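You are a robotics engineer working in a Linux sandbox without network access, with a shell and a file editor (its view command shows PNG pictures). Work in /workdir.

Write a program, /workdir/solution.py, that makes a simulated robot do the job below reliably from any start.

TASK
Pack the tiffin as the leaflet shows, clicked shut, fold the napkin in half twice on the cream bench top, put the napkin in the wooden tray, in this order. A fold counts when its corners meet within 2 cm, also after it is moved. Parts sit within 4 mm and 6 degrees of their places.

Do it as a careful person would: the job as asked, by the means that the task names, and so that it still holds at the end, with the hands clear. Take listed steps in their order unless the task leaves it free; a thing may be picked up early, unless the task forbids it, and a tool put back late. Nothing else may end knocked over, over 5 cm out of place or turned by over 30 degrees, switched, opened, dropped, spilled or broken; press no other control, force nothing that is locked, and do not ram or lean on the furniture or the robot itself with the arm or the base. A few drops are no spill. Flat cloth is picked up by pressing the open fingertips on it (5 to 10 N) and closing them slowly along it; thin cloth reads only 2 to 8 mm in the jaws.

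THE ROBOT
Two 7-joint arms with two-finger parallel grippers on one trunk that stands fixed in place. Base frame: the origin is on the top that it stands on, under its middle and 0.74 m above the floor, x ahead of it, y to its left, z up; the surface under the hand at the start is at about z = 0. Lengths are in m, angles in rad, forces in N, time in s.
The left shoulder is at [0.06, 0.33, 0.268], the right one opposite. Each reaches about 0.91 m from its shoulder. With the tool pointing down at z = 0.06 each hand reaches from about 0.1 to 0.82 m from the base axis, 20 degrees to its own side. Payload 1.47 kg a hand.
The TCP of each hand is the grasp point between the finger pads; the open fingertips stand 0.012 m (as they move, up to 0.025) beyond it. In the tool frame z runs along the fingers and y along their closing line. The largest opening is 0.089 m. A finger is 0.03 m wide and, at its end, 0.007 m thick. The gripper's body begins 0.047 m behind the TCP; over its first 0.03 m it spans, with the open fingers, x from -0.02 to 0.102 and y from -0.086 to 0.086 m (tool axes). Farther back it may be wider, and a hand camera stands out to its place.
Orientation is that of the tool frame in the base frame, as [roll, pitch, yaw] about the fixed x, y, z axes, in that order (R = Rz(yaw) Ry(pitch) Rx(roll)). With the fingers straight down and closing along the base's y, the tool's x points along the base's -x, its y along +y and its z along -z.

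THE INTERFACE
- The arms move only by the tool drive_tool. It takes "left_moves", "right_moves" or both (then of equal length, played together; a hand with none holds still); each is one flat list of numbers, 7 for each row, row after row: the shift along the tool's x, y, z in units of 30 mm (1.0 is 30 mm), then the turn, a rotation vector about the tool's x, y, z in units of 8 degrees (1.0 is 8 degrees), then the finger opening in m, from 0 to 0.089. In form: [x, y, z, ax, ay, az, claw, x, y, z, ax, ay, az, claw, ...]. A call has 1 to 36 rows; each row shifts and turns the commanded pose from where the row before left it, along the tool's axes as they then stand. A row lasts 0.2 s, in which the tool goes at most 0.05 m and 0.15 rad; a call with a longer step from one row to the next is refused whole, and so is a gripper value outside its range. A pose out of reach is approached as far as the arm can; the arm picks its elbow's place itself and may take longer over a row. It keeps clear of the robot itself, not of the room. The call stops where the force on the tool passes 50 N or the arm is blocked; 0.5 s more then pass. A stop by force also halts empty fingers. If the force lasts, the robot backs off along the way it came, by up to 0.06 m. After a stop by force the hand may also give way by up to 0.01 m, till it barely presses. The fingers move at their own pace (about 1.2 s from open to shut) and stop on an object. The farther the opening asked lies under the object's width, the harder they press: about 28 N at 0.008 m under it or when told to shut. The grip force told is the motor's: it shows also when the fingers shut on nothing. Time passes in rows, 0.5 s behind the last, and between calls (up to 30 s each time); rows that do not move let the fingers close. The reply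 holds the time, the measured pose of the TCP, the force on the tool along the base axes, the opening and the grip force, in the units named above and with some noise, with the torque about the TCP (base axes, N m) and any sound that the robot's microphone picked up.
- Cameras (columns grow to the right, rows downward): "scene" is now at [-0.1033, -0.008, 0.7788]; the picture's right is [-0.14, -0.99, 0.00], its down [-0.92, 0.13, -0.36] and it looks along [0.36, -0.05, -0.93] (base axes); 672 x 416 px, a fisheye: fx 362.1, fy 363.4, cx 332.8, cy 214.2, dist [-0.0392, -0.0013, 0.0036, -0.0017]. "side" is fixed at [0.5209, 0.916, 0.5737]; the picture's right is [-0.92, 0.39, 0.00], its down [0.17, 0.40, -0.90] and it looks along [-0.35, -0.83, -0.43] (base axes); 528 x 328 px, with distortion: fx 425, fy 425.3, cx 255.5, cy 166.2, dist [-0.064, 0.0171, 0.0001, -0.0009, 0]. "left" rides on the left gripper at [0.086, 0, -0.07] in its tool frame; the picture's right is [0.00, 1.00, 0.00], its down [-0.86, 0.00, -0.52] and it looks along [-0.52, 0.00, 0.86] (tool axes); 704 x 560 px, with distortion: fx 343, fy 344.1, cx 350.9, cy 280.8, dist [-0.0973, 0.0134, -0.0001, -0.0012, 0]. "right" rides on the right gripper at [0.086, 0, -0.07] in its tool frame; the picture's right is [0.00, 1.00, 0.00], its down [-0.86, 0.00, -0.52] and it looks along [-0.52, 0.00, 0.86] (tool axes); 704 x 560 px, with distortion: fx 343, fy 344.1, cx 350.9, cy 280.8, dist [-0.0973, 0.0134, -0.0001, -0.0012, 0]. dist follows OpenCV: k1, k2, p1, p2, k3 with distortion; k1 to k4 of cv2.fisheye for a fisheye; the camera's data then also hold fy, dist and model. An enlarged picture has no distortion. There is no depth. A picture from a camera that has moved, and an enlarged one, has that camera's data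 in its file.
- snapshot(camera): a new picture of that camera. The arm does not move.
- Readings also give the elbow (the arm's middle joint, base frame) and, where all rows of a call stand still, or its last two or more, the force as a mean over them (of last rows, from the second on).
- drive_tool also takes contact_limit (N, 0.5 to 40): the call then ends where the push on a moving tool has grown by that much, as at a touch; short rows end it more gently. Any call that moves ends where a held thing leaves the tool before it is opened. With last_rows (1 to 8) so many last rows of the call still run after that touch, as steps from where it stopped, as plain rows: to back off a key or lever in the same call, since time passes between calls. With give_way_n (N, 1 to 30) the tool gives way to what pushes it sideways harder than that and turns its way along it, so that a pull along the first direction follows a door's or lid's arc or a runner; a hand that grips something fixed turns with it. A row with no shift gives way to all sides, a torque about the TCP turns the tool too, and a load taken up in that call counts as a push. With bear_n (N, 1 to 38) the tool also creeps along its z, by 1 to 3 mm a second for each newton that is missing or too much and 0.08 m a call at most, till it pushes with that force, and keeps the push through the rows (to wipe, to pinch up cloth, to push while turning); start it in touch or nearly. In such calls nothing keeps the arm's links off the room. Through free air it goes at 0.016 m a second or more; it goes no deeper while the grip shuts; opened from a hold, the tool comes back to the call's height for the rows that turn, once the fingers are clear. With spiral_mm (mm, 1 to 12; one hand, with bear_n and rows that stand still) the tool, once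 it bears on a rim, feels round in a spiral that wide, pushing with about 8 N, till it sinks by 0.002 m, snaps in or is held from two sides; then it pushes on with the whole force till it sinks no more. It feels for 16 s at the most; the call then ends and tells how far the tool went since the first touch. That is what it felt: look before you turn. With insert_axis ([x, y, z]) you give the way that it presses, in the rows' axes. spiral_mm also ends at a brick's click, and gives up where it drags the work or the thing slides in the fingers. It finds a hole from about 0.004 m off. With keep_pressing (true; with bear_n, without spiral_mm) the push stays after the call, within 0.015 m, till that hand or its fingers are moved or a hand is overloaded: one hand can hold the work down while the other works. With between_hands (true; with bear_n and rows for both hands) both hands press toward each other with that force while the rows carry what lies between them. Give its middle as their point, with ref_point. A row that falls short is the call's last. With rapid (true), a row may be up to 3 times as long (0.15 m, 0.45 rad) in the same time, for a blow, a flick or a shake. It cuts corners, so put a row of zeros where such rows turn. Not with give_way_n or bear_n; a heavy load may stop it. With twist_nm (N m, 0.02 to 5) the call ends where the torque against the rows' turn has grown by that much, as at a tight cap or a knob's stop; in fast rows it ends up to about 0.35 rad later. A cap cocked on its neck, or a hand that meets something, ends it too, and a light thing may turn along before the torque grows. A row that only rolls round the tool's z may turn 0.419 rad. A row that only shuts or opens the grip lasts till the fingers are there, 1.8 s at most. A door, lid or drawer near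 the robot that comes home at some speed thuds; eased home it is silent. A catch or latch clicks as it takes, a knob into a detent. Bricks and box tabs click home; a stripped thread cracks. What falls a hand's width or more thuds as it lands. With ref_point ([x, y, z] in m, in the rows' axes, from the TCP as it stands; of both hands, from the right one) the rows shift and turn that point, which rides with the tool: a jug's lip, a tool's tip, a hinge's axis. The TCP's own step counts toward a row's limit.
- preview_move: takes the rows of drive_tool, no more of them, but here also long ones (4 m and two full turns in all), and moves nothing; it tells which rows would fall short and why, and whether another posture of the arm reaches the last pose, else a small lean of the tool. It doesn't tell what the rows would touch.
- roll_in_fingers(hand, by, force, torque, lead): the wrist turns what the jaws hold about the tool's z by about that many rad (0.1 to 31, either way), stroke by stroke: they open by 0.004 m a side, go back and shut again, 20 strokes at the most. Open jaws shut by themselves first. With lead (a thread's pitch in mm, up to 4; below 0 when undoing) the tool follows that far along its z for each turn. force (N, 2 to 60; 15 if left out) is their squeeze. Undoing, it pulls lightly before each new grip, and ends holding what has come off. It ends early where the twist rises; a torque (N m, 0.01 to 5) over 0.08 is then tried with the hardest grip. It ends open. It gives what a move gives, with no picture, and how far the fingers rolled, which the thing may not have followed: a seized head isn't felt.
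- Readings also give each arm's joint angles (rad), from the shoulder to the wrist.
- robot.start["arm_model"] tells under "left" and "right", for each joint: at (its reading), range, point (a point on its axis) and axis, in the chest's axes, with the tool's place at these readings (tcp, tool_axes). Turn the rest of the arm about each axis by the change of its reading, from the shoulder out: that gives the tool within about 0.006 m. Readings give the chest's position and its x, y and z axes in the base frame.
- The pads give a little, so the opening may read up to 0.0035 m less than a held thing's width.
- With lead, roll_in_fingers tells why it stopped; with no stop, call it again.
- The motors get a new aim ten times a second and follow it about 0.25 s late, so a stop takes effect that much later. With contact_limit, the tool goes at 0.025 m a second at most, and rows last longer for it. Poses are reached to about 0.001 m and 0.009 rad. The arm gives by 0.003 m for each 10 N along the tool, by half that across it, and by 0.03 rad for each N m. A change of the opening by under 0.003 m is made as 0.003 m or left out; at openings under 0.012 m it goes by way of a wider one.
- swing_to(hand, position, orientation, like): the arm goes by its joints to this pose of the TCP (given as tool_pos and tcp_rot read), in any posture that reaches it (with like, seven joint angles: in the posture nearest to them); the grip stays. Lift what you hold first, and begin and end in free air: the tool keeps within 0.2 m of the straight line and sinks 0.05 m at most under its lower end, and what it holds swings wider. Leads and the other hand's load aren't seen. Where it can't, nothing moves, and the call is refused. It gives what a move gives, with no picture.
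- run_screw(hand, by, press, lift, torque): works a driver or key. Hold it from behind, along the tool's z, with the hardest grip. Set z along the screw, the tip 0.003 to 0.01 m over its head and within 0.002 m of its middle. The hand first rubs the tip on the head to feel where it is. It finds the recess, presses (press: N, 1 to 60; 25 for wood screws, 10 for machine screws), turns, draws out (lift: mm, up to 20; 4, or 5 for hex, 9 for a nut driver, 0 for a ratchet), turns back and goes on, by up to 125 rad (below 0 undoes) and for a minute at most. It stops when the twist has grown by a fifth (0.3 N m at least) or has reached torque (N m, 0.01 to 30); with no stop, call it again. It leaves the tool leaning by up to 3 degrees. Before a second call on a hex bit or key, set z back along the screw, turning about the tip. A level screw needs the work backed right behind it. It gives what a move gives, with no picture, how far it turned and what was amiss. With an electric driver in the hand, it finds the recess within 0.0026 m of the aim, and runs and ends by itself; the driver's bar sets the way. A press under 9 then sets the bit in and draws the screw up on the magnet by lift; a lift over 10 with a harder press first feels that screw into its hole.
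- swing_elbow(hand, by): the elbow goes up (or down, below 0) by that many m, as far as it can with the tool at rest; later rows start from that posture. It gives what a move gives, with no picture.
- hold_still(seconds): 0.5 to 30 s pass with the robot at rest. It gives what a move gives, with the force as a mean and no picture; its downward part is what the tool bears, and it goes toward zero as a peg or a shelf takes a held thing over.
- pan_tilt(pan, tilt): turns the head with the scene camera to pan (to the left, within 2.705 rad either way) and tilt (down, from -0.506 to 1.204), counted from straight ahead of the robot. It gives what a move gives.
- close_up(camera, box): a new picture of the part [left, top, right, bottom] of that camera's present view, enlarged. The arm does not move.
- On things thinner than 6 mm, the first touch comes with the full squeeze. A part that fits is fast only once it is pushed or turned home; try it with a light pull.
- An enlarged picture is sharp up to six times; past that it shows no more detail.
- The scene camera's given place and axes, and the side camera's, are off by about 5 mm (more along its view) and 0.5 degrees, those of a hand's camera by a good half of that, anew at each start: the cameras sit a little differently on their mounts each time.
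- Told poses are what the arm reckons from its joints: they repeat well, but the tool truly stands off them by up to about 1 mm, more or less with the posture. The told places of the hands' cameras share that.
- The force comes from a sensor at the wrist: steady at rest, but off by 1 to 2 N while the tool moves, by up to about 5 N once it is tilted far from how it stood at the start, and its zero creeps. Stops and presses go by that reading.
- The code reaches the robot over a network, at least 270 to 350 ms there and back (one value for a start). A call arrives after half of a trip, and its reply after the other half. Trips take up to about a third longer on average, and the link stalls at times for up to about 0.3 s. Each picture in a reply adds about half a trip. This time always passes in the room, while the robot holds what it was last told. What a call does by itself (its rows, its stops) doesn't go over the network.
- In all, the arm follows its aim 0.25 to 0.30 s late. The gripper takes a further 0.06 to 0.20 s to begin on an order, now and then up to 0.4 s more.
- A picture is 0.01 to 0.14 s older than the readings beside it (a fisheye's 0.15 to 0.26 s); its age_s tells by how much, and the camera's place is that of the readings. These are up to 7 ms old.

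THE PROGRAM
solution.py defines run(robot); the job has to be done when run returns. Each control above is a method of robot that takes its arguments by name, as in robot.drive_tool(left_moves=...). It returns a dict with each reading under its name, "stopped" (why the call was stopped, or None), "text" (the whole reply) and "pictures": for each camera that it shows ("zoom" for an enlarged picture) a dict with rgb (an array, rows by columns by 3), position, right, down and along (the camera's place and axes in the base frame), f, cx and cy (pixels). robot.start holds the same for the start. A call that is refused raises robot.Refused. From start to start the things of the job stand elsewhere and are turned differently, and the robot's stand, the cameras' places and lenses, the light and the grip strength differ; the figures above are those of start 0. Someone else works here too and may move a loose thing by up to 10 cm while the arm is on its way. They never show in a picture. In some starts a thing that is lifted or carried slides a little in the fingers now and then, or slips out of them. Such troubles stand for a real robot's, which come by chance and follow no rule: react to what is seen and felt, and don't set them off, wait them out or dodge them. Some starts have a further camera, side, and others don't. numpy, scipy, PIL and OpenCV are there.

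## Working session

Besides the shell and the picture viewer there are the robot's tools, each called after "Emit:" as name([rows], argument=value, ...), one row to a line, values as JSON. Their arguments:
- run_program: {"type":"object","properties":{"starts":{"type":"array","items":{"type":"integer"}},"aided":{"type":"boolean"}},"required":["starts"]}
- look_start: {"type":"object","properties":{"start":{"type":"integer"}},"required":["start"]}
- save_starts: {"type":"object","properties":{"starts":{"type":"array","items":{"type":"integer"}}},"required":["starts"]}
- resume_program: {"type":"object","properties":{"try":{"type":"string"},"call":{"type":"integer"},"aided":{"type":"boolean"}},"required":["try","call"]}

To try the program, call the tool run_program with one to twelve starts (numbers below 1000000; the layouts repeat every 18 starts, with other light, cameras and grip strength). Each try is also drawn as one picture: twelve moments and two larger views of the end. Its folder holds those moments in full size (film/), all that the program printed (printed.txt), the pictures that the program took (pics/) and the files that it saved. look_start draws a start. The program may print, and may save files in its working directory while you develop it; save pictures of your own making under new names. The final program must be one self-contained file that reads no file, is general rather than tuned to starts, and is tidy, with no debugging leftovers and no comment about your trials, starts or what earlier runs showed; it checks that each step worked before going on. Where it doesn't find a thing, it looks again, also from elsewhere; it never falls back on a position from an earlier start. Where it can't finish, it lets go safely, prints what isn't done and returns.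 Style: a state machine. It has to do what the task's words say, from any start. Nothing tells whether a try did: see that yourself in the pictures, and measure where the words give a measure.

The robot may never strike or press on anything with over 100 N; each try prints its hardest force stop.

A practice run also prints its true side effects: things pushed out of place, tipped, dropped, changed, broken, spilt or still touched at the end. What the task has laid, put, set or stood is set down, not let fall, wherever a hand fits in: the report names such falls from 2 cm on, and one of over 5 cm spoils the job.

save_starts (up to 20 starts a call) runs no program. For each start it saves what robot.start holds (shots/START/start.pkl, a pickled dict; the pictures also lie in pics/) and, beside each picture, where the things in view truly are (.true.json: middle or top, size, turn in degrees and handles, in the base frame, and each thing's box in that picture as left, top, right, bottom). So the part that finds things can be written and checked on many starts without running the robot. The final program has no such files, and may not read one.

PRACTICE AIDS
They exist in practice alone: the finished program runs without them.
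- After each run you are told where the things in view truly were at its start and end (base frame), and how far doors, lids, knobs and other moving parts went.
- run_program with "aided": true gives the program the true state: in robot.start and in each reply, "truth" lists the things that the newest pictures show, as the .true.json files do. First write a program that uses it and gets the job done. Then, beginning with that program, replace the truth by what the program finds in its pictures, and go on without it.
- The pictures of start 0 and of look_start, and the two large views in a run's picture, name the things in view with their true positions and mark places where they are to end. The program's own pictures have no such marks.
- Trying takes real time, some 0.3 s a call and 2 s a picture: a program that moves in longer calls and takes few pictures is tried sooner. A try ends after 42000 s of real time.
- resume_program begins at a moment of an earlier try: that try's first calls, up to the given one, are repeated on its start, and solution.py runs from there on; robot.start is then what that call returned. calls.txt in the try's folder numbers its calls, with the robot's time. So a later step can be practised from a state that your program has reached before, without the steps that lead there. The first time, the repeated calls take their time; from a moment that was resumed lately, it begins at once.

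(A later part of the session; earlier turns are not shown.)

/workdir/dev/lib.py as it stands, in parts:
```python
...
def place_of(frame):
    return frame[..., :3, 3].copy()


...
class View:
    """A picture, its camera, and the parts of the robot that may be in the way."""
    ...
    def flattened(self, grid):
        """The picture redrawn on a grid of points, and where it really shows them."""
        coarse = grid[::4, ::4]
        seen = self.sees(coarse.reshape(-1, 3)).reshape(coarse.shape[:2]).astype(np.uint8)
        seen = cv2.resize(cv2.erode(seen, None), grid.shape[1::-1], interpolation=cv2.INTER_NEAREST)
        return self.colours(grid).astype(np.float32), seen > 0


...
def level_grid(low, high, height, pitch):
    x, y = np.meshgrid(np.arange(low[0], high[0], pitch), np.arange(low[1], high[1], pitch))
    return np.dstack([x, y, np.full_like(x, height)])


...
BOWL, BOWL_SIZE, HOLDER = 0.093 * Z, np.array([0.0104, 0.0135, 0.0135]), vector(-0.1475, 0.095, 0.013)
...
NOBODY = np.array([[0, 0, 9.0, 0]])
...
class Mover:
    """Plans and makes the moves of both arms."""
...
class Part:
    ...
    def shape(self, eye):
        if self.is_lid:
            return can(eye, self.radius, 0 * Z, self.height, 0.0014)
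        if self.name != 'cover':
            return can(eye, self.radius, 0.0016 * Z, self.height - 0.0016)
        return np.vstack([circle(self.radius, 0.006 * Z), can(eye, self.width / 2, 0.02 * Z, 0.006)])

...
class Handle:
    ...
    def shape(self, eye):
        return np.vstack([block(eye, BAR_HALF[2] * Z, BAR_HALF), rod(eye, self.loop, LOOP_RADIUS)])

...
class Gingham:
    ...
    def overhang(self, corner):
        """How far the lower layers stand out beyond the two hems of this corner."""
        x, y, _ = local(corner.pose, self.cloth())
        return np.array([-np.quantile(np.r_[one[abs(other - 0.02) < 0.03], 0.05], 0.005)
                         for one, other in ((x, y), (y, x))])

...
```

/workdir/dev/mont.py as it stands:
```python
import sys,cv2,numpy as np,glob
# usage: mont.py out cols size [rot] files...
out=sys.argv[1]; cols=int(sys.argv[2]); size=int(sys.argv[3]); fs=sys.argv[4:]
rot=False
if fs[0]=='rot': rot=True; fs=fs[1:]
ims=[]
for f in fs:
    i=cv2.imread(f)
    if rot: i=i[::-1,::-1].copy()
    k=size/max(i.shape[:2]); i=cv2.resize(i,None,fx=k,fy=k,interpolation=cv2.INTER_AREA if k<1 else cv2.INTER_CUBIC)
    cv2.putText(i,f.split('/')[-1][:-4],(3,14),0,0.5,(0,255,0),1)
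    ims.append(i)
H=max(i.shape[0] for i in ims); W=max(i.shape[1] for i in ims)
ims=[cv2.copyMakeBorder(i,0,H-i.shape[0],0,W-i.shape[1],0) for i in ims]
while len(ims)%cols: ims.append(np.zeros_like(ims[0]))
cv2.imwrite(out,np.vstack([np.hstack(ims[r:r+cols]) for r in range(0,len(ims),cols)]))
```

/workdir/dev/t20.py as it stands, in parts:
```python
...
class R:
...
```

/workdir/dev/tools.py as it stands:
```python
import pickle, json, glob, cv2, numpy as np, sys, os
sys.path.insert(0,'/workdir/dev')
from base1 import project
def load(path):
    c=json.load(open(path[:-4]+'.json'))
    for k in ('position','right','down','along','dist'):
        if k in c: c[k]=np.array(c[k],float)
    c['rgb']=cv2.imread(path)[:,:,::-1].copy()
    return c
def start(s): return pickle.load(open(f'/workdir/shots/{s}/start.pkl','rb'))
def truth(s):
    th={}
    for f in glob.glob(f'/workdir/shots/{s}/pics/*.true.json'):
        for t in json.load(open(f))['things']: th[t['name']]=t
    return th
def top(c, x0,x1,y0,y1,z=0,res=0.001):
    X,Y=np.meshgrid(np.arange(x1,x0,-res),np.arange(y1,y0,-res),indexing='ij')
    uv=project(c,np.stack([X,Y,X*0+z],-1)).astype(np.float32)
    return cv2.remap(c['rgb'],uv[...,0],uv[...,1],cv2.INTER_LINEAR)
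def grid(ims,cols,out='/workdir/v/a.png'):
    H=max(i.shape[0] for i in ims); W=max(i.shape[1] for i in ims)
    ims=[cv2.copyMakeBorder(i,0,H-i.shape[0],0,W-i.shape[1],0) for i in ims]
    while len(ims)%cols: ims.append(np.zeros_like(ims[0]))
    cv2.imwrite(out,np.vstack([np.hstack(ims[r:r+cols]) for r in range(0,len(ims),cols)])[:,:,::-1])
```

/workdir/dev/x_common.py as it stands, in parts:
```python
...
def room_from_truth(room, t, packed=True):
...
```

```bash
cd /workdir; for s in 6 17 2 1 10; do echo "== $s"; awk '/PACKED spoon/{f=1} f' runs/096_start$s/log.txt | grep -v "STATE\|refit" | cut -c1-190 | head -32; done
```

```text
== 6
829 PACKED spoon
836 pair 294 -70 [0.86 0.87 0.86 0.03]
836 site [275, -3] -90 (-1, -1)
884 w [0.0019, 0.0019]
893 hang True 0.1309
913 pair 299 2 [0.81 0.86 0.85 0.87]
913 site [275, -63] -90 (-1, -1)
940 sight 0.88 [1, 2]
940 sight 0.88 [-5, -4]
962 w [0.0025, 0.0019]
969 hang True 0.1319
REFUSED swing_to was refused: it found no way there; nothing moved [299, 50, 420] [ 0.49 -0.64  0.24  2.15  0.2   1.28  0.2 ] from [145, -4, 324] [ 0.85 -0.5   0.37  2.2   0.17  1.41  1.15]
REFUSED swing_to was refused: it found no way there; nothing moved [299, 50, 420] [ 0.49 -0.64  0.24  2.15  0.2   1.28  0.2 ] from [226, 11, 369] [ 0.65 -0.57  0.31  2.17  0.2   1.35  0.67]
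REFUSED swing_to was refused: it found no way there; nothing moved [299, 50, 420] [ 0.49 -0.64  0.24  2.15  0.2   1.28  0.2 ] from [264, 27, 394] [ 0.56 -0.6   0.28  2.15  0.2   1.32  0.43]
992 strip [150, 306] 302 across [-1, -1] along [-5, 4] [0.86 0.88] true [[4,155,2],[7,-148,1],[1,-153,2],[1,150,7]]
992 site -1 [320, -93] 179 [0.15 0.3 ] 18 20
1027 sight 0.85 [0, 2]
1027 sight 0.72 [-2, 4]
1046 w [0.0037, 0.0068]
1056 laid [0.0037, 0.0031]
1073 quarter [152, 157] beyond [-4, 6] top [152, 150] 0.83 true [[-69,75,1],[-83,64,1],[-82,69,4],[-54,81,1]] 33
1079 stow right 3 1
1098 w [0.0025]
1119 quarter [160, 154] beyond [9, 5] top [151, 150] 0.8 true [[-79,74,6],[-87,64,9],[-79,71,9],[-69,75,6]] 22
1119 in tray 95
== 17
792 PACKED spoon
800 pair 298 -4 [0.84 0.88 0.85 0.86]
800 site [290, 166] -100 (-1, -1)
819 sight 0.87 [0, -1]
819 sight 0.86 [0, 1]
836 w [0.002, 0.002]
842 hang True 0.1201
864 strip [151, 303] 300 across [1, 1] along [-1, 0] [0.83 0.87] true [[2,149,3],[0,-151,1],[8,-157,1],[7,145,1]]
864 site -1 [335, 136] -175 [0.2 0.2] 7 20
898 sight 0.85 [1, -2]
898 sight 0.81 [1, -2]
912 w [0.0104, 0.0027]
922 laid [0.0036, 0.0027]
939 quarter [158, 155] beyond [4, 2] top [154, 153] 0.87 true [[-64,73,1],[-78,76,3],[-89,65,1],[-75,59,1]] 26
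954 stow left 18 1
980 w [0.0027]
REFUSED swing_to was refused: it found no way there; nothing moved [550, -325, 850] [-0.53 -0.14  0.73  1.11 -1.01  1.03  1.  ] from [420, -335, 719] [-0.64  0.07  0.78  0.46 -0.13  2.1   0.
1010 quarter [155, 155] beyond [13, 2] top [142, 153] 0.85 true [[-72,74,6],[-63,77,8],[-79,67,8],[-78,62,7]] 21
1010 in tray 87
== 2
810 PACKED spoon
819 pair 295 -1 [0.83 0.87 0.83 0.84]
819 site [305, 78] -90 (-1, -1)
842 sight 0.88 [0, -2]
842 sight 0.72 [3, 0]
864 w [0.0023, 0.0023]
872 hang True 0.134
890 strip [152, 305] 300 across [1, 1] along [1, 1] [0.86 0.84] true [[3,152,3],[0,-151,2],[4,-158,1],[6,147,1]]
890 site -1 [365, 93] 180 [0.3  0.15] 16 20
917 sight 0.83 [0, -2]
917 sight 0.84 [1, -3]
936 w [0.0092, 0.0036]
947 laid [0.0092, 0.0036]
964 quarter [158, 157] beyond [6, 7] top [152, 151] 0.88 true [[-60,79,1],[-75,74,4],[-88,66,1],[-66,74,3]] 31
970 stow left 11 1
988 w [0.0092]
1011 quarter [161, 154] beyond [20, 5] top [141, 150] 0.89 true [[-72,76,6],[-65,74,10],[-87,63,12],[-74,72,12]] 25
1011 SETBACK check_tray the corners of the second fold do not meet
1013 site [305, 82] -90 (1, -1)
1062 w [0.0023, 0.002]
1071 hang True 0.0674
1090 site [290, 202] -90 (-1, -1)
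1137 w [0.0023, 0.002]
1146 hang True 0.1315
1164 pair 299 0 [0.86 0.87 0.76 0.83]
1164 site [305, 82] -90 (-1, -1)
1193 sight 0.81 [0, -6]
1193 sight 0.86 [-4, 0]
1210 w [0.002, 0.002]
1217 hang True 0.132
1234 strip [153, 308] 305 across [1, 1] along [2, 0] [0.86 0.84] true [[3,152,1],[0,-153,2],[15,-163,1],[30,119,3]]
1234 site 1 [290, 7] -172 [0.15 0.3 ] 14 20
== 1
804 PACKED spoon
812 pair 296 -8 [0.82 0.87 0.85 0.87]
812 site [260, -29] -90 (-1, -1)
REFUSED swing_to was refused: it found no way there; nothing moved [285, 66, 419] [ 0.72 -0.69  0.06  2.2   0.12  1.29  0.29] from [419, 440, 560] [-0.41 -0.53 -0.01  1.75  0.2   1.44 -0.4 ]
REFUSED swing_to was refused: it found no way there; nothing moved [285, 66, 419] [ 0.72 -0.69  0.06  2.2   0.12  1.29  0.29] from [410, 228, 491] [ 0.16 -0.61  0.03  1.98  0.16  1.36 -0.06]
REFUSED swing_to was refused: it found no way there; nothing moved [285, 66, 419] [ 0.72 -0.69  0.06  2.2   0.12  1.29  0.29] from [360, 136, 455] [ 0.43 -0.65  0.05  2.09  0.14  1.33  0.12]
845 sight 0.87 [-2, -1]
845 sight 0.88 [0, 2]
863 w [0.0021, 0.0021]
871 hang True 0.1324
REFUSED swing_to was refused: it found no way there; nothing moved [285, 64, 419] [ 0.65 -0.69  0.12  2.19  0.15  1.3   0.25] from [130, 32, 325] [ 1.17 -0.59  0.12  2.29  0.08  1.44  1.25]
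REFUSED swing_to was refused: it found no way there; nothing moved [285, 64, 419] [ 0.65 -0.69  0.12  2.19  0.15  1.3   0.25] from [208, 34, 370] [ 0.88 -0.64  0.14  2.24  0.13  1.37  0.73]
REFUSED swing_to was refused: it found no way there; nothing moved [247, 46, 393] [ 0.76 -0.66  0.13  2.22  0.14  1.34  0.49] from [208, 34, 370] [ 0.88 -0.64  0.14  2.24  0.13  1.37  0.73]
893 strip [152, 305] 300 across [1, 1] along [0, 1] [0.85 0.85] true [[1,150,3],[0,-151,1],[9,-160,1],[8,146,1]]
893 site -1 [290, -89] -180 [0.3  0.15] 16 20
924 sight 0.86 [-1, 1]
924 sight 0.8 [1, -1]
949 w [0.0103, 0.0028]
959 laid [0.0103, 0.0028]
975 quarter [163, 152] beyond [9, 3] top [154, 149] 0.84 true [[-62,75,1],[-78,72,1],[-94,57,1],[-73,66,1]] 37
979 stow right 3 1
995 w [0.0028]
1012 quarter [186, 153] beyond [13, 2] top [173, 151] 0.87 true [[-95,75,6],[-97,76,7],[-112,64,7],[-102,67,6]] 21
1012 SETBACK check_tray the corners of the second fold do not meet
1014 site [275, 48] -90 (1, -1)
1071 w [0.0039, 0.0021]
1080 hang True 0.0665
1101 site [275, 48] -90 (1, -1)
1154 w [0.0016, 0.0076]
1167 hang False 0.1429
1187 site [275, 48] -90 (-1, -1)
1244 w [0.0016, 0.0016]
== 10
888 PACKED spoon
895 pair 298 -9 [0.85 0.87 0.86 0.87]
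895 site [260, -29] -90 (-1, -1)
REFUSED swing_to was refused: it found no way there; nothing moved [286, 66, 420] [ 0.72 -0.68  0.07  2.19  0.12  1.3   0.29] from [420, 440, 560] [-0.42 -0.52 -0.    1.74  0.21  1.45 -0.4 ]
REFUSED swing_to was refused: it found no way there; nothing moved [286, 66, 420] [ 0.72 -0.68  0.07  2.19  0.12  1.3   0.29] from [411, 227, 492] [ 0.15 -0.6   0.03  1.97  0.16  1.37 -0.06]
REFUSED swing_to was refused: it found no way there; nothing moved [286, 66, 420] [ 0.72 -0.68  0.07  2.19  0.12  1.3   0.29] from [360, 136, 456] [ 0.42 -0.65  0.05  2.08  0.15  1.33  0.11]
928 sight 0.85 [-3, -2]
928 sight 0.87 [2, 0]
953 w [0.002, 0.0023]
961 hang True 0.1331
REFUSED swing_to was refused: it found no way there; nothing moved [284, 63, 419] [ 0.63 -0.69  0.13  2.19  0.16  1.3   0.25] from [129, 32, 325] [ 1.13 -0.6   0.15  2.29  0.09  1.44  1.25]
REFUSED swing_to was refused: it found no way there; nothing moved [284, 63, 419] [ 0.63 -0.69  0.13  2.19  0.16  1.3   0.25] from [208, 34, 370] [ 0.85 -0.64  0.16  2.24  0.14  1.38  0.74]
REFUSED swing_to was refused: it found no way there; nothing moved [247, 45, 394] [ 0.74 -0.67  0.15  2.22  0.15  1.34  0.49] from [208, 34, 370] [ 0.85 -0.64  0.16  2.24  0.14  1.38  0.74]
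983 strip [152, 306] 302 across [1, 2] along [0, 0] [0.85 0.85] true [[0,150,3],[1,-152,1],[11,-161,1],[3,144,2]]
983 site 1 [305, -29] 180 [0.3  0.15] 18 20
1023 sight 0.84 [-1, -3]
1023 sight 0.75 [0, -3]
1046 w [0.0109, 0.0027]
1059 laid [0.0105, 0.0027]
1077 quarter [159, 155] beyond [4, 1] top [155, 154] 0.87 true [[-77,-76,5],[-64,-75,2],[-87,-61,1],[-74,-73,3]] 27
1080 stow right 4 1
1096 w [0.009]
1113 quarter [176, 162] beyond [4, -4] top [171, 162] -0.07 true [[-53,-86,8],[-84,-71,8],[-100,-54,22],[-75,-71,10]] 59
1113 SETBACK check_tray the corners of the second fold do not meet
1115 site [275, 17] -90 (1, 1)
1174 w [0.0023, 0.0027]
1189 hang True 0.1036
1211 site [275, 77] -90 (-1, -1)
1262 w [0.002, 0.0027]
1273 hang True 0.1132
1294 site [275, 17] -90 (1, -1)
1342 w [0.0027, 0.0035]
```

```bash
cd /workdir
for s in 0 6; do echo "== $s"; awk '/STATE calibrate/{exit} 1' runs/096_start$s/log.txt | grep -v "STATE\|refit\|carrier\|REFUSED" | cut -c1-150 | head -32; done; ls runs/096_start0/pics/*zoom.png | tr '\n' ' '
```

```text
== 0
10 survey [0.21, 0.67, 0.46]
42 covered True
42 site [410, -184] -150 (-1, -1)
86 w [0.0023, 0.0023]
102 hang True 0.1291
119 covered True
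119 site [410, -184] -150 (-1, -1)
161 w [0.0, 0.0023]
161 SETBACK uncover the fingers closed on no cloth
184 covered True
184 site [410, -184] -150 (-1, -1)
225 w [0.0021, 0.0023]
234 slid [0.0008, 0.0023]
236 hang False 0.1428
253 covered True
253 site [410, -184] -150 (-1, -1)
290 w [0.0008, 0.0016]
290 SETBACK uncover the fingers closed on no cloth
314 covered True
314 site [410, -184] -150 (-1, -1)
351 w [0.0, 0.0016]
351 SETBACK uncover the fingers closed on no cloth
374 covered True
374 site [410, -184] -150 (-1, -1)
416 w [0.0016, 0.0021]
425 hang True 0.1266
443 covered True
443 site [410, -184] -150 (-1, -1)
478 w [0.0016, 0.0021]
489 hang False 0.1419
507 covered True
507 SETBACK uncover the hands find no room to take the napkin
== 6
10 survey [0.29, 0.82, 0.45]
44 covered True
44 SETBACK uncover the hands find no room to take the napkin
60 covered True
60 SETBACK uncover the hands find no room to take the napkin
76 covered True
76 SETBACK uncover the hands find no room to take the napkin
89 covered True
89 SETBACK uncover the hands find no room to take the napkin
102 covered True
102 SETBACK uncover the hands find no room to take the napkin
116 covered True
116 site [410, -288] -160 (-1, -1)
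160 w [0.0019, 0.0019]
175 hang True 0.1281
194 covered False
runs/096_start0/pics/011_zoom.png runs/096_start0/pics/013_zoom.png runs/096_start0/pics/019_zoom.png runs/096_start0/pics/046_zoom.png runs/096_start0/pics/073_zoom.png runs/096_start0/pics/096_zoom.png runs/096_start0/pics/123_zoom.png runs/096_start0/pics/149_zoom.png runs/096_start0/pics/169_zoom.png runs/096_start0/pics/188_zoom.png runs/096_start0/pics/190_zoom.png runs/096_start0/pics/193_zoom.png runs/096_start0/pics/195_zoom.png runs/096_start0/pics/197_zoom.png runs/096_start0/pics/200_zoom.png runs/096_start0/pics/202_zoom.png runs/096_start0/pics/204_zoom.png 
```

```bash
cd /workdir; python3 dev/mont.py v/a.png 4 340 runs/096_start0/pics/{019,046,073,096,188}_zoom.png $(ls runs/096_start6/pics/*zoom.png | sed -n '3p;9p') $(ls runs/096_start1/pics/*zoom.png | sed -n '4p')
```

```text
(no output)
```

View /workdir/v/a.png

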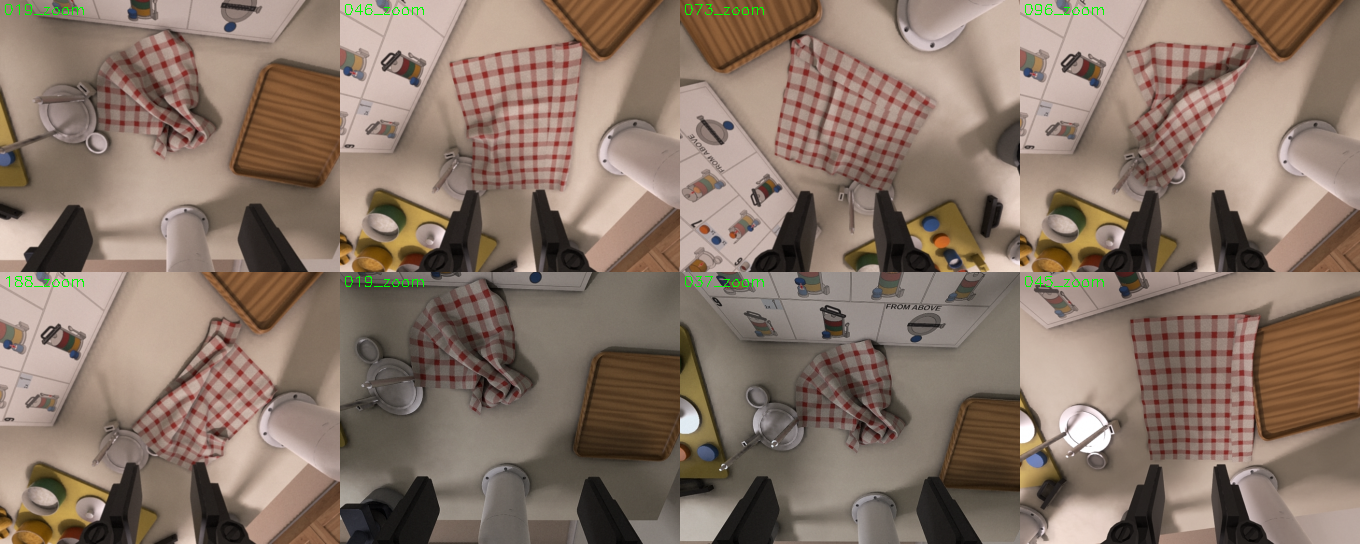

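```bash
cd /workdir; sed -n 60,183p src/42_things.py; cat src/25_shapes.py | head -45
```

```text
        top = self.height * Z + self.radius * np.vstack([share * around for share in (-0.2, 0.2, 0.6)])
        shows_wall = self.wall and norm(eye[:2]) - self.radius > 0.2 * eye[2]
        return [(top, self.top), (wall, self.wall)][:1 + bool(shows_wall)]

    def guesses(self, views, room, low, high):
        rim = BOARD_TOP / 2 + (0.006 if self.name == 'cover' else self.height)
        middles = distinct([middle for view in views for middle in find_circles(view, low, high, rim, [self.radius], 7)])
        return [shift(room.on_ground(middle)) for middle in middles]

    def hold(self):
        """A tin by its rim, the others across their middle."""
        sides, pitches = ((0, np.pi), (0,)) if self.tips[1] else ((0,), (0, -10, 10, -20))
        yaw, side, pitch = choices(ROUND, sides, np.array(pitches) * DEG)
        grasps = turn(Z, yaw) @ shift(self.tips) @ pointing(side, pitch)
        return Hold(by_tips(grasps, self.width), -0.03 * abs(pitch), self.width)


class Handle:
    """The origin lies in the middle of the bar's underside; x runs along the bar and z into the loop."""
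    name, seat, base, is_lid, clicks = 'handle', POST_SHOULDER * Z, None, False, True
    spread, loose = (0.005, 0.005, 0.002, 0.06, 0.06, 0.05), (0.003, 0.003, 0.003, 0.08, 0.05, 0.05)
    symmetry, beside = np.array([0, np.pi]), None
    bend = towards(np.linspace(0, np.pi / 2, 5))[:, :2] * 0.01 + (LOOP_HALF - 0.01, LOOP_TOP - 0.01)
    half = np.vstack([(LOOP_HALF, 0.018), (LOOP_HALF, 0.022), bend, np.c_[[0.02, 0.014, 0.008, 0.003], [LOOP_TOP] * 4]])
    loop = np.insert(np.vstack([half, half[::-1] * [-1, 1]]), 1, 0, axis=1)
    balls = np.vstack([balls_at(vector(np.linspace(-0.053, 0.053, 12), 0, BAR_HALF[2]), 0.009),
                       balls_at(loop, LOOP_RADIUS)])

    def tubes(self, frame):
        return [tube(ball[:3] + ball[3] * Z, ball[3], height=0.03)
                for ball in moved_balls(frame, self.balls[[0, 2, 4, 7, 9, 11, 13, 16, 19, 22, 25, 28, 31]])]

    def shape(self, eye):
        return np.vstack([block(eye, BAR_HALF[2] * Z, BAR_HALF), rod(eye, self.loop, LOOP_RADIUS)])

    def patches(self, eye):
        return [(self.balls[:12, :3], 'black'), (self.loop, 'black')]

    def guesses(self, views, room, low, high):
        """Lying or standing, also with one end on the board."""
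        def pattern(x, y):
            beyond = np.maximum(abs(x) - BAR_HALF[0], abs(y) - 0.007)
            return np.where(beyond < 0, 1.0, -1.0) * ((beyond < 0) | (beyond > 0.012))

        for view in views:
            for _, bar in find_pattern(*colour_map(view, 'black', low, high, 0.014, 0.002), pattern, 0.085,
                                       np.arange(0, 180, 5) * DEG, 2):
                for frame, posture, aside in product((bar, bar @ turn(Z, np.pi)), (LYING, np.eye(4)), (0, 0.01)):
                    ends = np.array([room.on_ground(apply(frame, (end * BAR_HALF[0], aside, 0))) for end in (-1, 1)])
                    slope = turn(Y, (ends[0, 2] - ends[1, 2]) / (2 * BAR_HALF[0]))
                    yield upright(ends.mean(0), yaw_of(frame)) @ slope @ posture

    def hold(self):
        """Standing, by the top of its loop, with the fingertips just over the bar."""
        grasps = shift(0.013 * Z) @ pointing(self.symmetry)
        return Hold(by_tips(grasps, 2 * LOOP_RADIUS), np.zeros(2), 2 * LOOP_RADIUS, 0.022)

    def by_end(self):
        """Lying, by one end of its bar."""
        end, side, lean = choices((1, -1), (0, np.pi), np.arange(-45, 46, 15) * DEG)
        tips = vector(end * 0.056, 0.0095 * abs(np.sin(lean)) - 0.0045, BAR_HALF[2])
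        grasps = shift(tips) @ turn(X, -np.pi / 2) @ pointing(side, lean)
        return Hold(by_tips(grasps, 2 * BAR_HALF[2]), -0.015 * abs(lean), 2 * BAR_HALF[2], 0.016)

    def by_legs(self):
        """Lying, across both legs of its loop, with the camera on the loop's side."""
        pitch, width = np.array([90, 84]) * DEG, 2 * (LOOP_HALF + LOOP_RADIUS)
        grasps = shift(0.028 * Z) @ pointing(-np.pi / 2, pitch) @ shift(0.004 * Z)
        return Hold(by_tips(grasps, width), np.array([0, -0.005]), width, OPEN - width, 0.005 * Z)


class Tiffin(Handle):
    """The closed tiffin, known and held by its handle."""
    name = 'carrier'

    def tubes(self, frame):
        return super().tubes(frame) + [tube(place_of(frame), 0.058)]


class Spoon:
    """The origin is the end of the stem; z runs to the bowl and x into its dome."""
    name, seat, base, is_lid, clicks = 'spoon', SLOT + 0.004 * Z, None, False, False
    spread, loose = (0.005, 0.005, 0.0003, 0.01, 0.01, 0.2), (0.003, 0.003, 0.001, 0.05, 0.05, 0.05)
    symmetry, beside = np.array([np.pi]), vector(-0.04, 0, 0.044)
    balls = np.vstack([balls_at(np.outer(np.arange(0.006, 0.08, 0.01), Z), 0.006), [0, 0, BOWL[2], 0.0135]])

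    def tubes(self, frame):
        return [tube(apply(frame, 0.032 * Z), 0.015), tube(apply(frame, BOWL + 0.014 * Z), 0.014)]

    def shape(self, eye):
        rise, angles = np.linspace(0.036, 0.078, 15), np.linspace(0, 2 * np.pi, 33)
        ray = unit((eye - BOWL) / BOWL_SIZE)
        aside = unit(np.cross(ray, Z))
        contour = BOWL_SIZE * (np.outer(np.cos(angles), aside) + np.outer(np.sin(angles), np.cross(ray, aside)))
        dome = lines(BOWL + contour, np.gradient(contour, axis=0))[contour[:, 0] > 0]
        rim = BOWL_SIZE * vector(0, np.cos(angles), np.sin(angles))
        rim = lines(BOWL + rim, np.gradient(rim, axis=0))[(eye[0] < 0) | (rim @ ray > 0)]
        stem = [lines(vector(-0.0011 * side * np.sign(eye[0] * eye[1]), side * (0.0065 - 0.019 * rise), rise), Z)
                for side in (1, -1)]
        return np.vstack([dome, rim, *stem])

    def patches(self, eye):
        return [(BOWL + 0.004 * np.array([X, X + Y, X - Y, X + Z, X - Z]), 'steel')]

    def hold(self):
        """By the flats of its stem, from the side."""
        yaw, pitch = choices((np.pi / 2, -np.pi / 2), np.array([55, 45, 65]) * DEG)
        grasps = shift(0.057 * Z) @ pointing(yaw, pitch) @ shift(0.009 * Z)
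        return Hold(by_tips(grasps, 0), -0.01 * abs(pitch - 55 * DEG), 0.002, 0.016)


def tin(colour, top, level):
    return Part(colour + ' tin', TIN_RADIUS, 0.04, colour, top, (0.005 + level * TIN_PITCH) * Z,
                vector(0, 0.0405, 0.025), 0.006)


HANDLE, TIFFIN, SPOON = Handle(), Tiffin(), Spoon()
PARTS = [tin('yellow', 'yellow', 0), tin('green', 'pale', 1), tin('red', 'pale', 2),
         Part('salt pot', 0.018, 0.036, 'blue', 'pale', SALT_RING + 0.004 * Z, 0.02 * Z, 0.036),
         Part('pickle pot', 0.018, 0.025, None, 'red', 0.081 * Z, 0.011 * Z, 0.0345, 'red tin'),
         Part('salt lid', 0.021, 0.013, None, 'blue', SALT_RING + 0.031 * Z, 0.003 * Z, 0.0416, 'salt pot'),
         Part('pickle lid', 0.021, 0.013, None, 'orange', 0.097 * Z, 0.003 * Z, 0.0416, 'pickle pot'),
         Part('cover', 0.043, 0.026, None, 'pale', 0.113 * Z, 0.016 * Z, 0.0192), HANDLE, SPOON]
NAMED = {part.name: part for part in PARTS}


# ------------------------------------------------------ the things' shapes

LEAFLET_HALF, LEAFLET_LENGTH, LEAFLET_LEAN, LEAFLET_TOP = 0.21, 0.3, 30 * DEG, 0.266
TRAY_HALF, TRAY_WALL, TRAY_TOP, TRAY_FLOOR = 0.113, 0.008, 0.022, 0.005
BOARD_HALF, BOARD_TOP = np.array([0.17, 0.125]), 0.009
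POSTS, POST_RADIUS, POST_SHOULDER, POST_TOP = vector([0.0507, -0.0507], 0), 0.0048, 0.142, 0.153
SALT_RING, SLOT, SLOT_TOP = vector(0, -0.0785), vector(0.0744, 0), 0.035
TIN_RADIUS, TIN_PITCH = 0.043, 0.036
BAR_HALF, LOOP_HALF, LOOP_TOP, LOOP_RADIUS = np.array([0.061, 0.009, 0.0058]), 0.035, 0.036, 0.0044
LYING = shift(0.01 * Z) @ turn(X, 99 * DEG)
BOWL, BOWL_SIZE, HOLDER = 0.093 * Z, np.array([0.0104, 0.0135, 0.0135]), vector(-0.1475, 0.095, 0.013)
STANDING = 0.005, 0.005, 1e-5, 1e-5, 1e-5, 0.05

# Hue (middle and spread, degrees), then the ranges of saturation and brightness, beside the bench's white.
COLOURS = {'yellow': (42, 14, 0.45, 1, 0.1, 9), 'green': (110, 54, 0.25, 1, 0.05, 9), 'red': (3, 22, 0.3, 1, 0.1, 9),
           'blue': (218, 24, 0.22, 1, 0.05, 9), 'orange': (22, 12, 0.3, 1, 0.3, 9), 'pale': (0, 180, 0, 0.22, 0.3, 9),
           'black': (0, 180, 0, 1, 0, 0.4), 'steel': (0, 180, 0, 0.4, 0.25, 9),
           'board': (50, 8, 0.28, 0.75, 0.4, 9), 'wood': (31, 9, 0.33, 0.72, 0.25, 9)}


def has_colour(colours, white, name):
    hue, spread, dull, vivid, dark, bright = COLOURS[name]
    hsv = cv2.cvtColor((colours / white).astype(np.float32).reshape(-1, 1, 3), cv2.COLOR_RGB2HSV)
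    h, s, v = np.moveaxis(hsv.reshape(colours.shape), -1, 0)
    return (abs(wrap((h - hue) * DEG)) <= spread * DEG) & (s >= dull) & (s <= vivid) & (v >= dark) & (v <= bright)


def leaflet_shape(eye):
    """The sheet's edges and its printed frame; the origin is the middle of its foot, x runs behind it."""
    up = vector(np.sin(LEAFLET_LEAN), 0, np.cos(LEAFLET_LEAN))
    rows = [lines(np.outer(np.linspace(-0.2, 0.2, 30), Y) + rise * up, Y) for rise in (0, 0.097, 0.1845, 0.2715, 0.3)]
    columns = [lines(np.outer(np.linspace(low, 0.27, 20), up) + aside * Y, up)
               for aside, low in ((-0.21, 0.01), (-0.101, 0.1), (0, 0.1), (0.101, 0.01), (0.21, 0.01))]
    return np.vstack(rows + columns) + [0, 0, 0.004, 0, 0, 0, 0]


def straight_sides(half_x, half_y, height):
    outline = rectangle(height * Z, half_x, half_y, 40)
    return outline[(abs(outline[:, 0]) < half_x - 0.02) | (abs(outline[:, 1]) < half_y - 0.02)]


def board_shape(eye):
    return straight_sides(*BOARD_HALF, BOARD_TOP)
```

```bash
cd /workdir/dev; cat sv.py | head -30; cat > t44.py <<'EOF'
from t20 import *
ims=[]
for S in range(18):
    st=start(S); t=truth0(S); m=Mover(R(S)); C=room_from_truth(m.room,t)
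    best=None
    for cam in ('left','right','scene'):
        v=View(st['pictures'][cam],np.eye(4),np.zeros(6),NOBODY,NOBODY); c=place_of(C)
        g=level_grid(c-[.13,.16,0],c+[.13,.12,0],0.005,0.0013); im,seen=v.flattened(g)
        sc=seen.mean()*(1.0 if cam!='scene' else 0.8)
        if best is None or sc>best[0]: best=sc,im
    im=np.clip(best[1]*(200/np.quantile(best[1],.9)),0,255).astype(np.uint8)[...,::-1].copy(); cv2.putText(im,str(S),(3,16),0,.6,(0,200,0),2); ims.append(im)
h=min(i.shape[0] for i in ims); w=min(i.shape[1] for i in ims); ims=[i[:h,:w] for i in ims]
cv2.imwrite('/workdir/v/a.png',np.vstack([np.hstack(ims[i:i+6]) for i in (0,6,12)]))
EOF
python3 t44.py
```

```text
import sys,time; sys.path.insert(0,'/workdir/dev')
from tools import grid,glob,pickle,start,truth as truth0
from lib import *
np.set_printoptions(precision=4,suppress=True,linewidth=170)
def survey(path):
    data,t=pickle.load(open(path,'rb'))
    vs=[]
    for n,p,c,cov in data:
        v=View(p,c,np.zeros(6),cov,np.zeros((0,4))); v.name=n; vs.append(v)
    return vs,t
def show(view,sights,scale=1,crop=None):
    im=cv2.resize(view.rgb,None,fx=scale,fy=scale,interpolation=cv2.INTER_CUBIC)
    for s in sights:
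        P=s.outline(view)[0]
        for u,v in view.project(P): cv2.circle(im,(int(((u+.5)*scale-.5)*16),int(((v+.5)*scale-.5)*16)),9,(0,255,0),-1,cv2.LINE_AA,4)
    return im
SETS=sorted(glob.glob('/workdir/runs/*/survey.pkl'))
```

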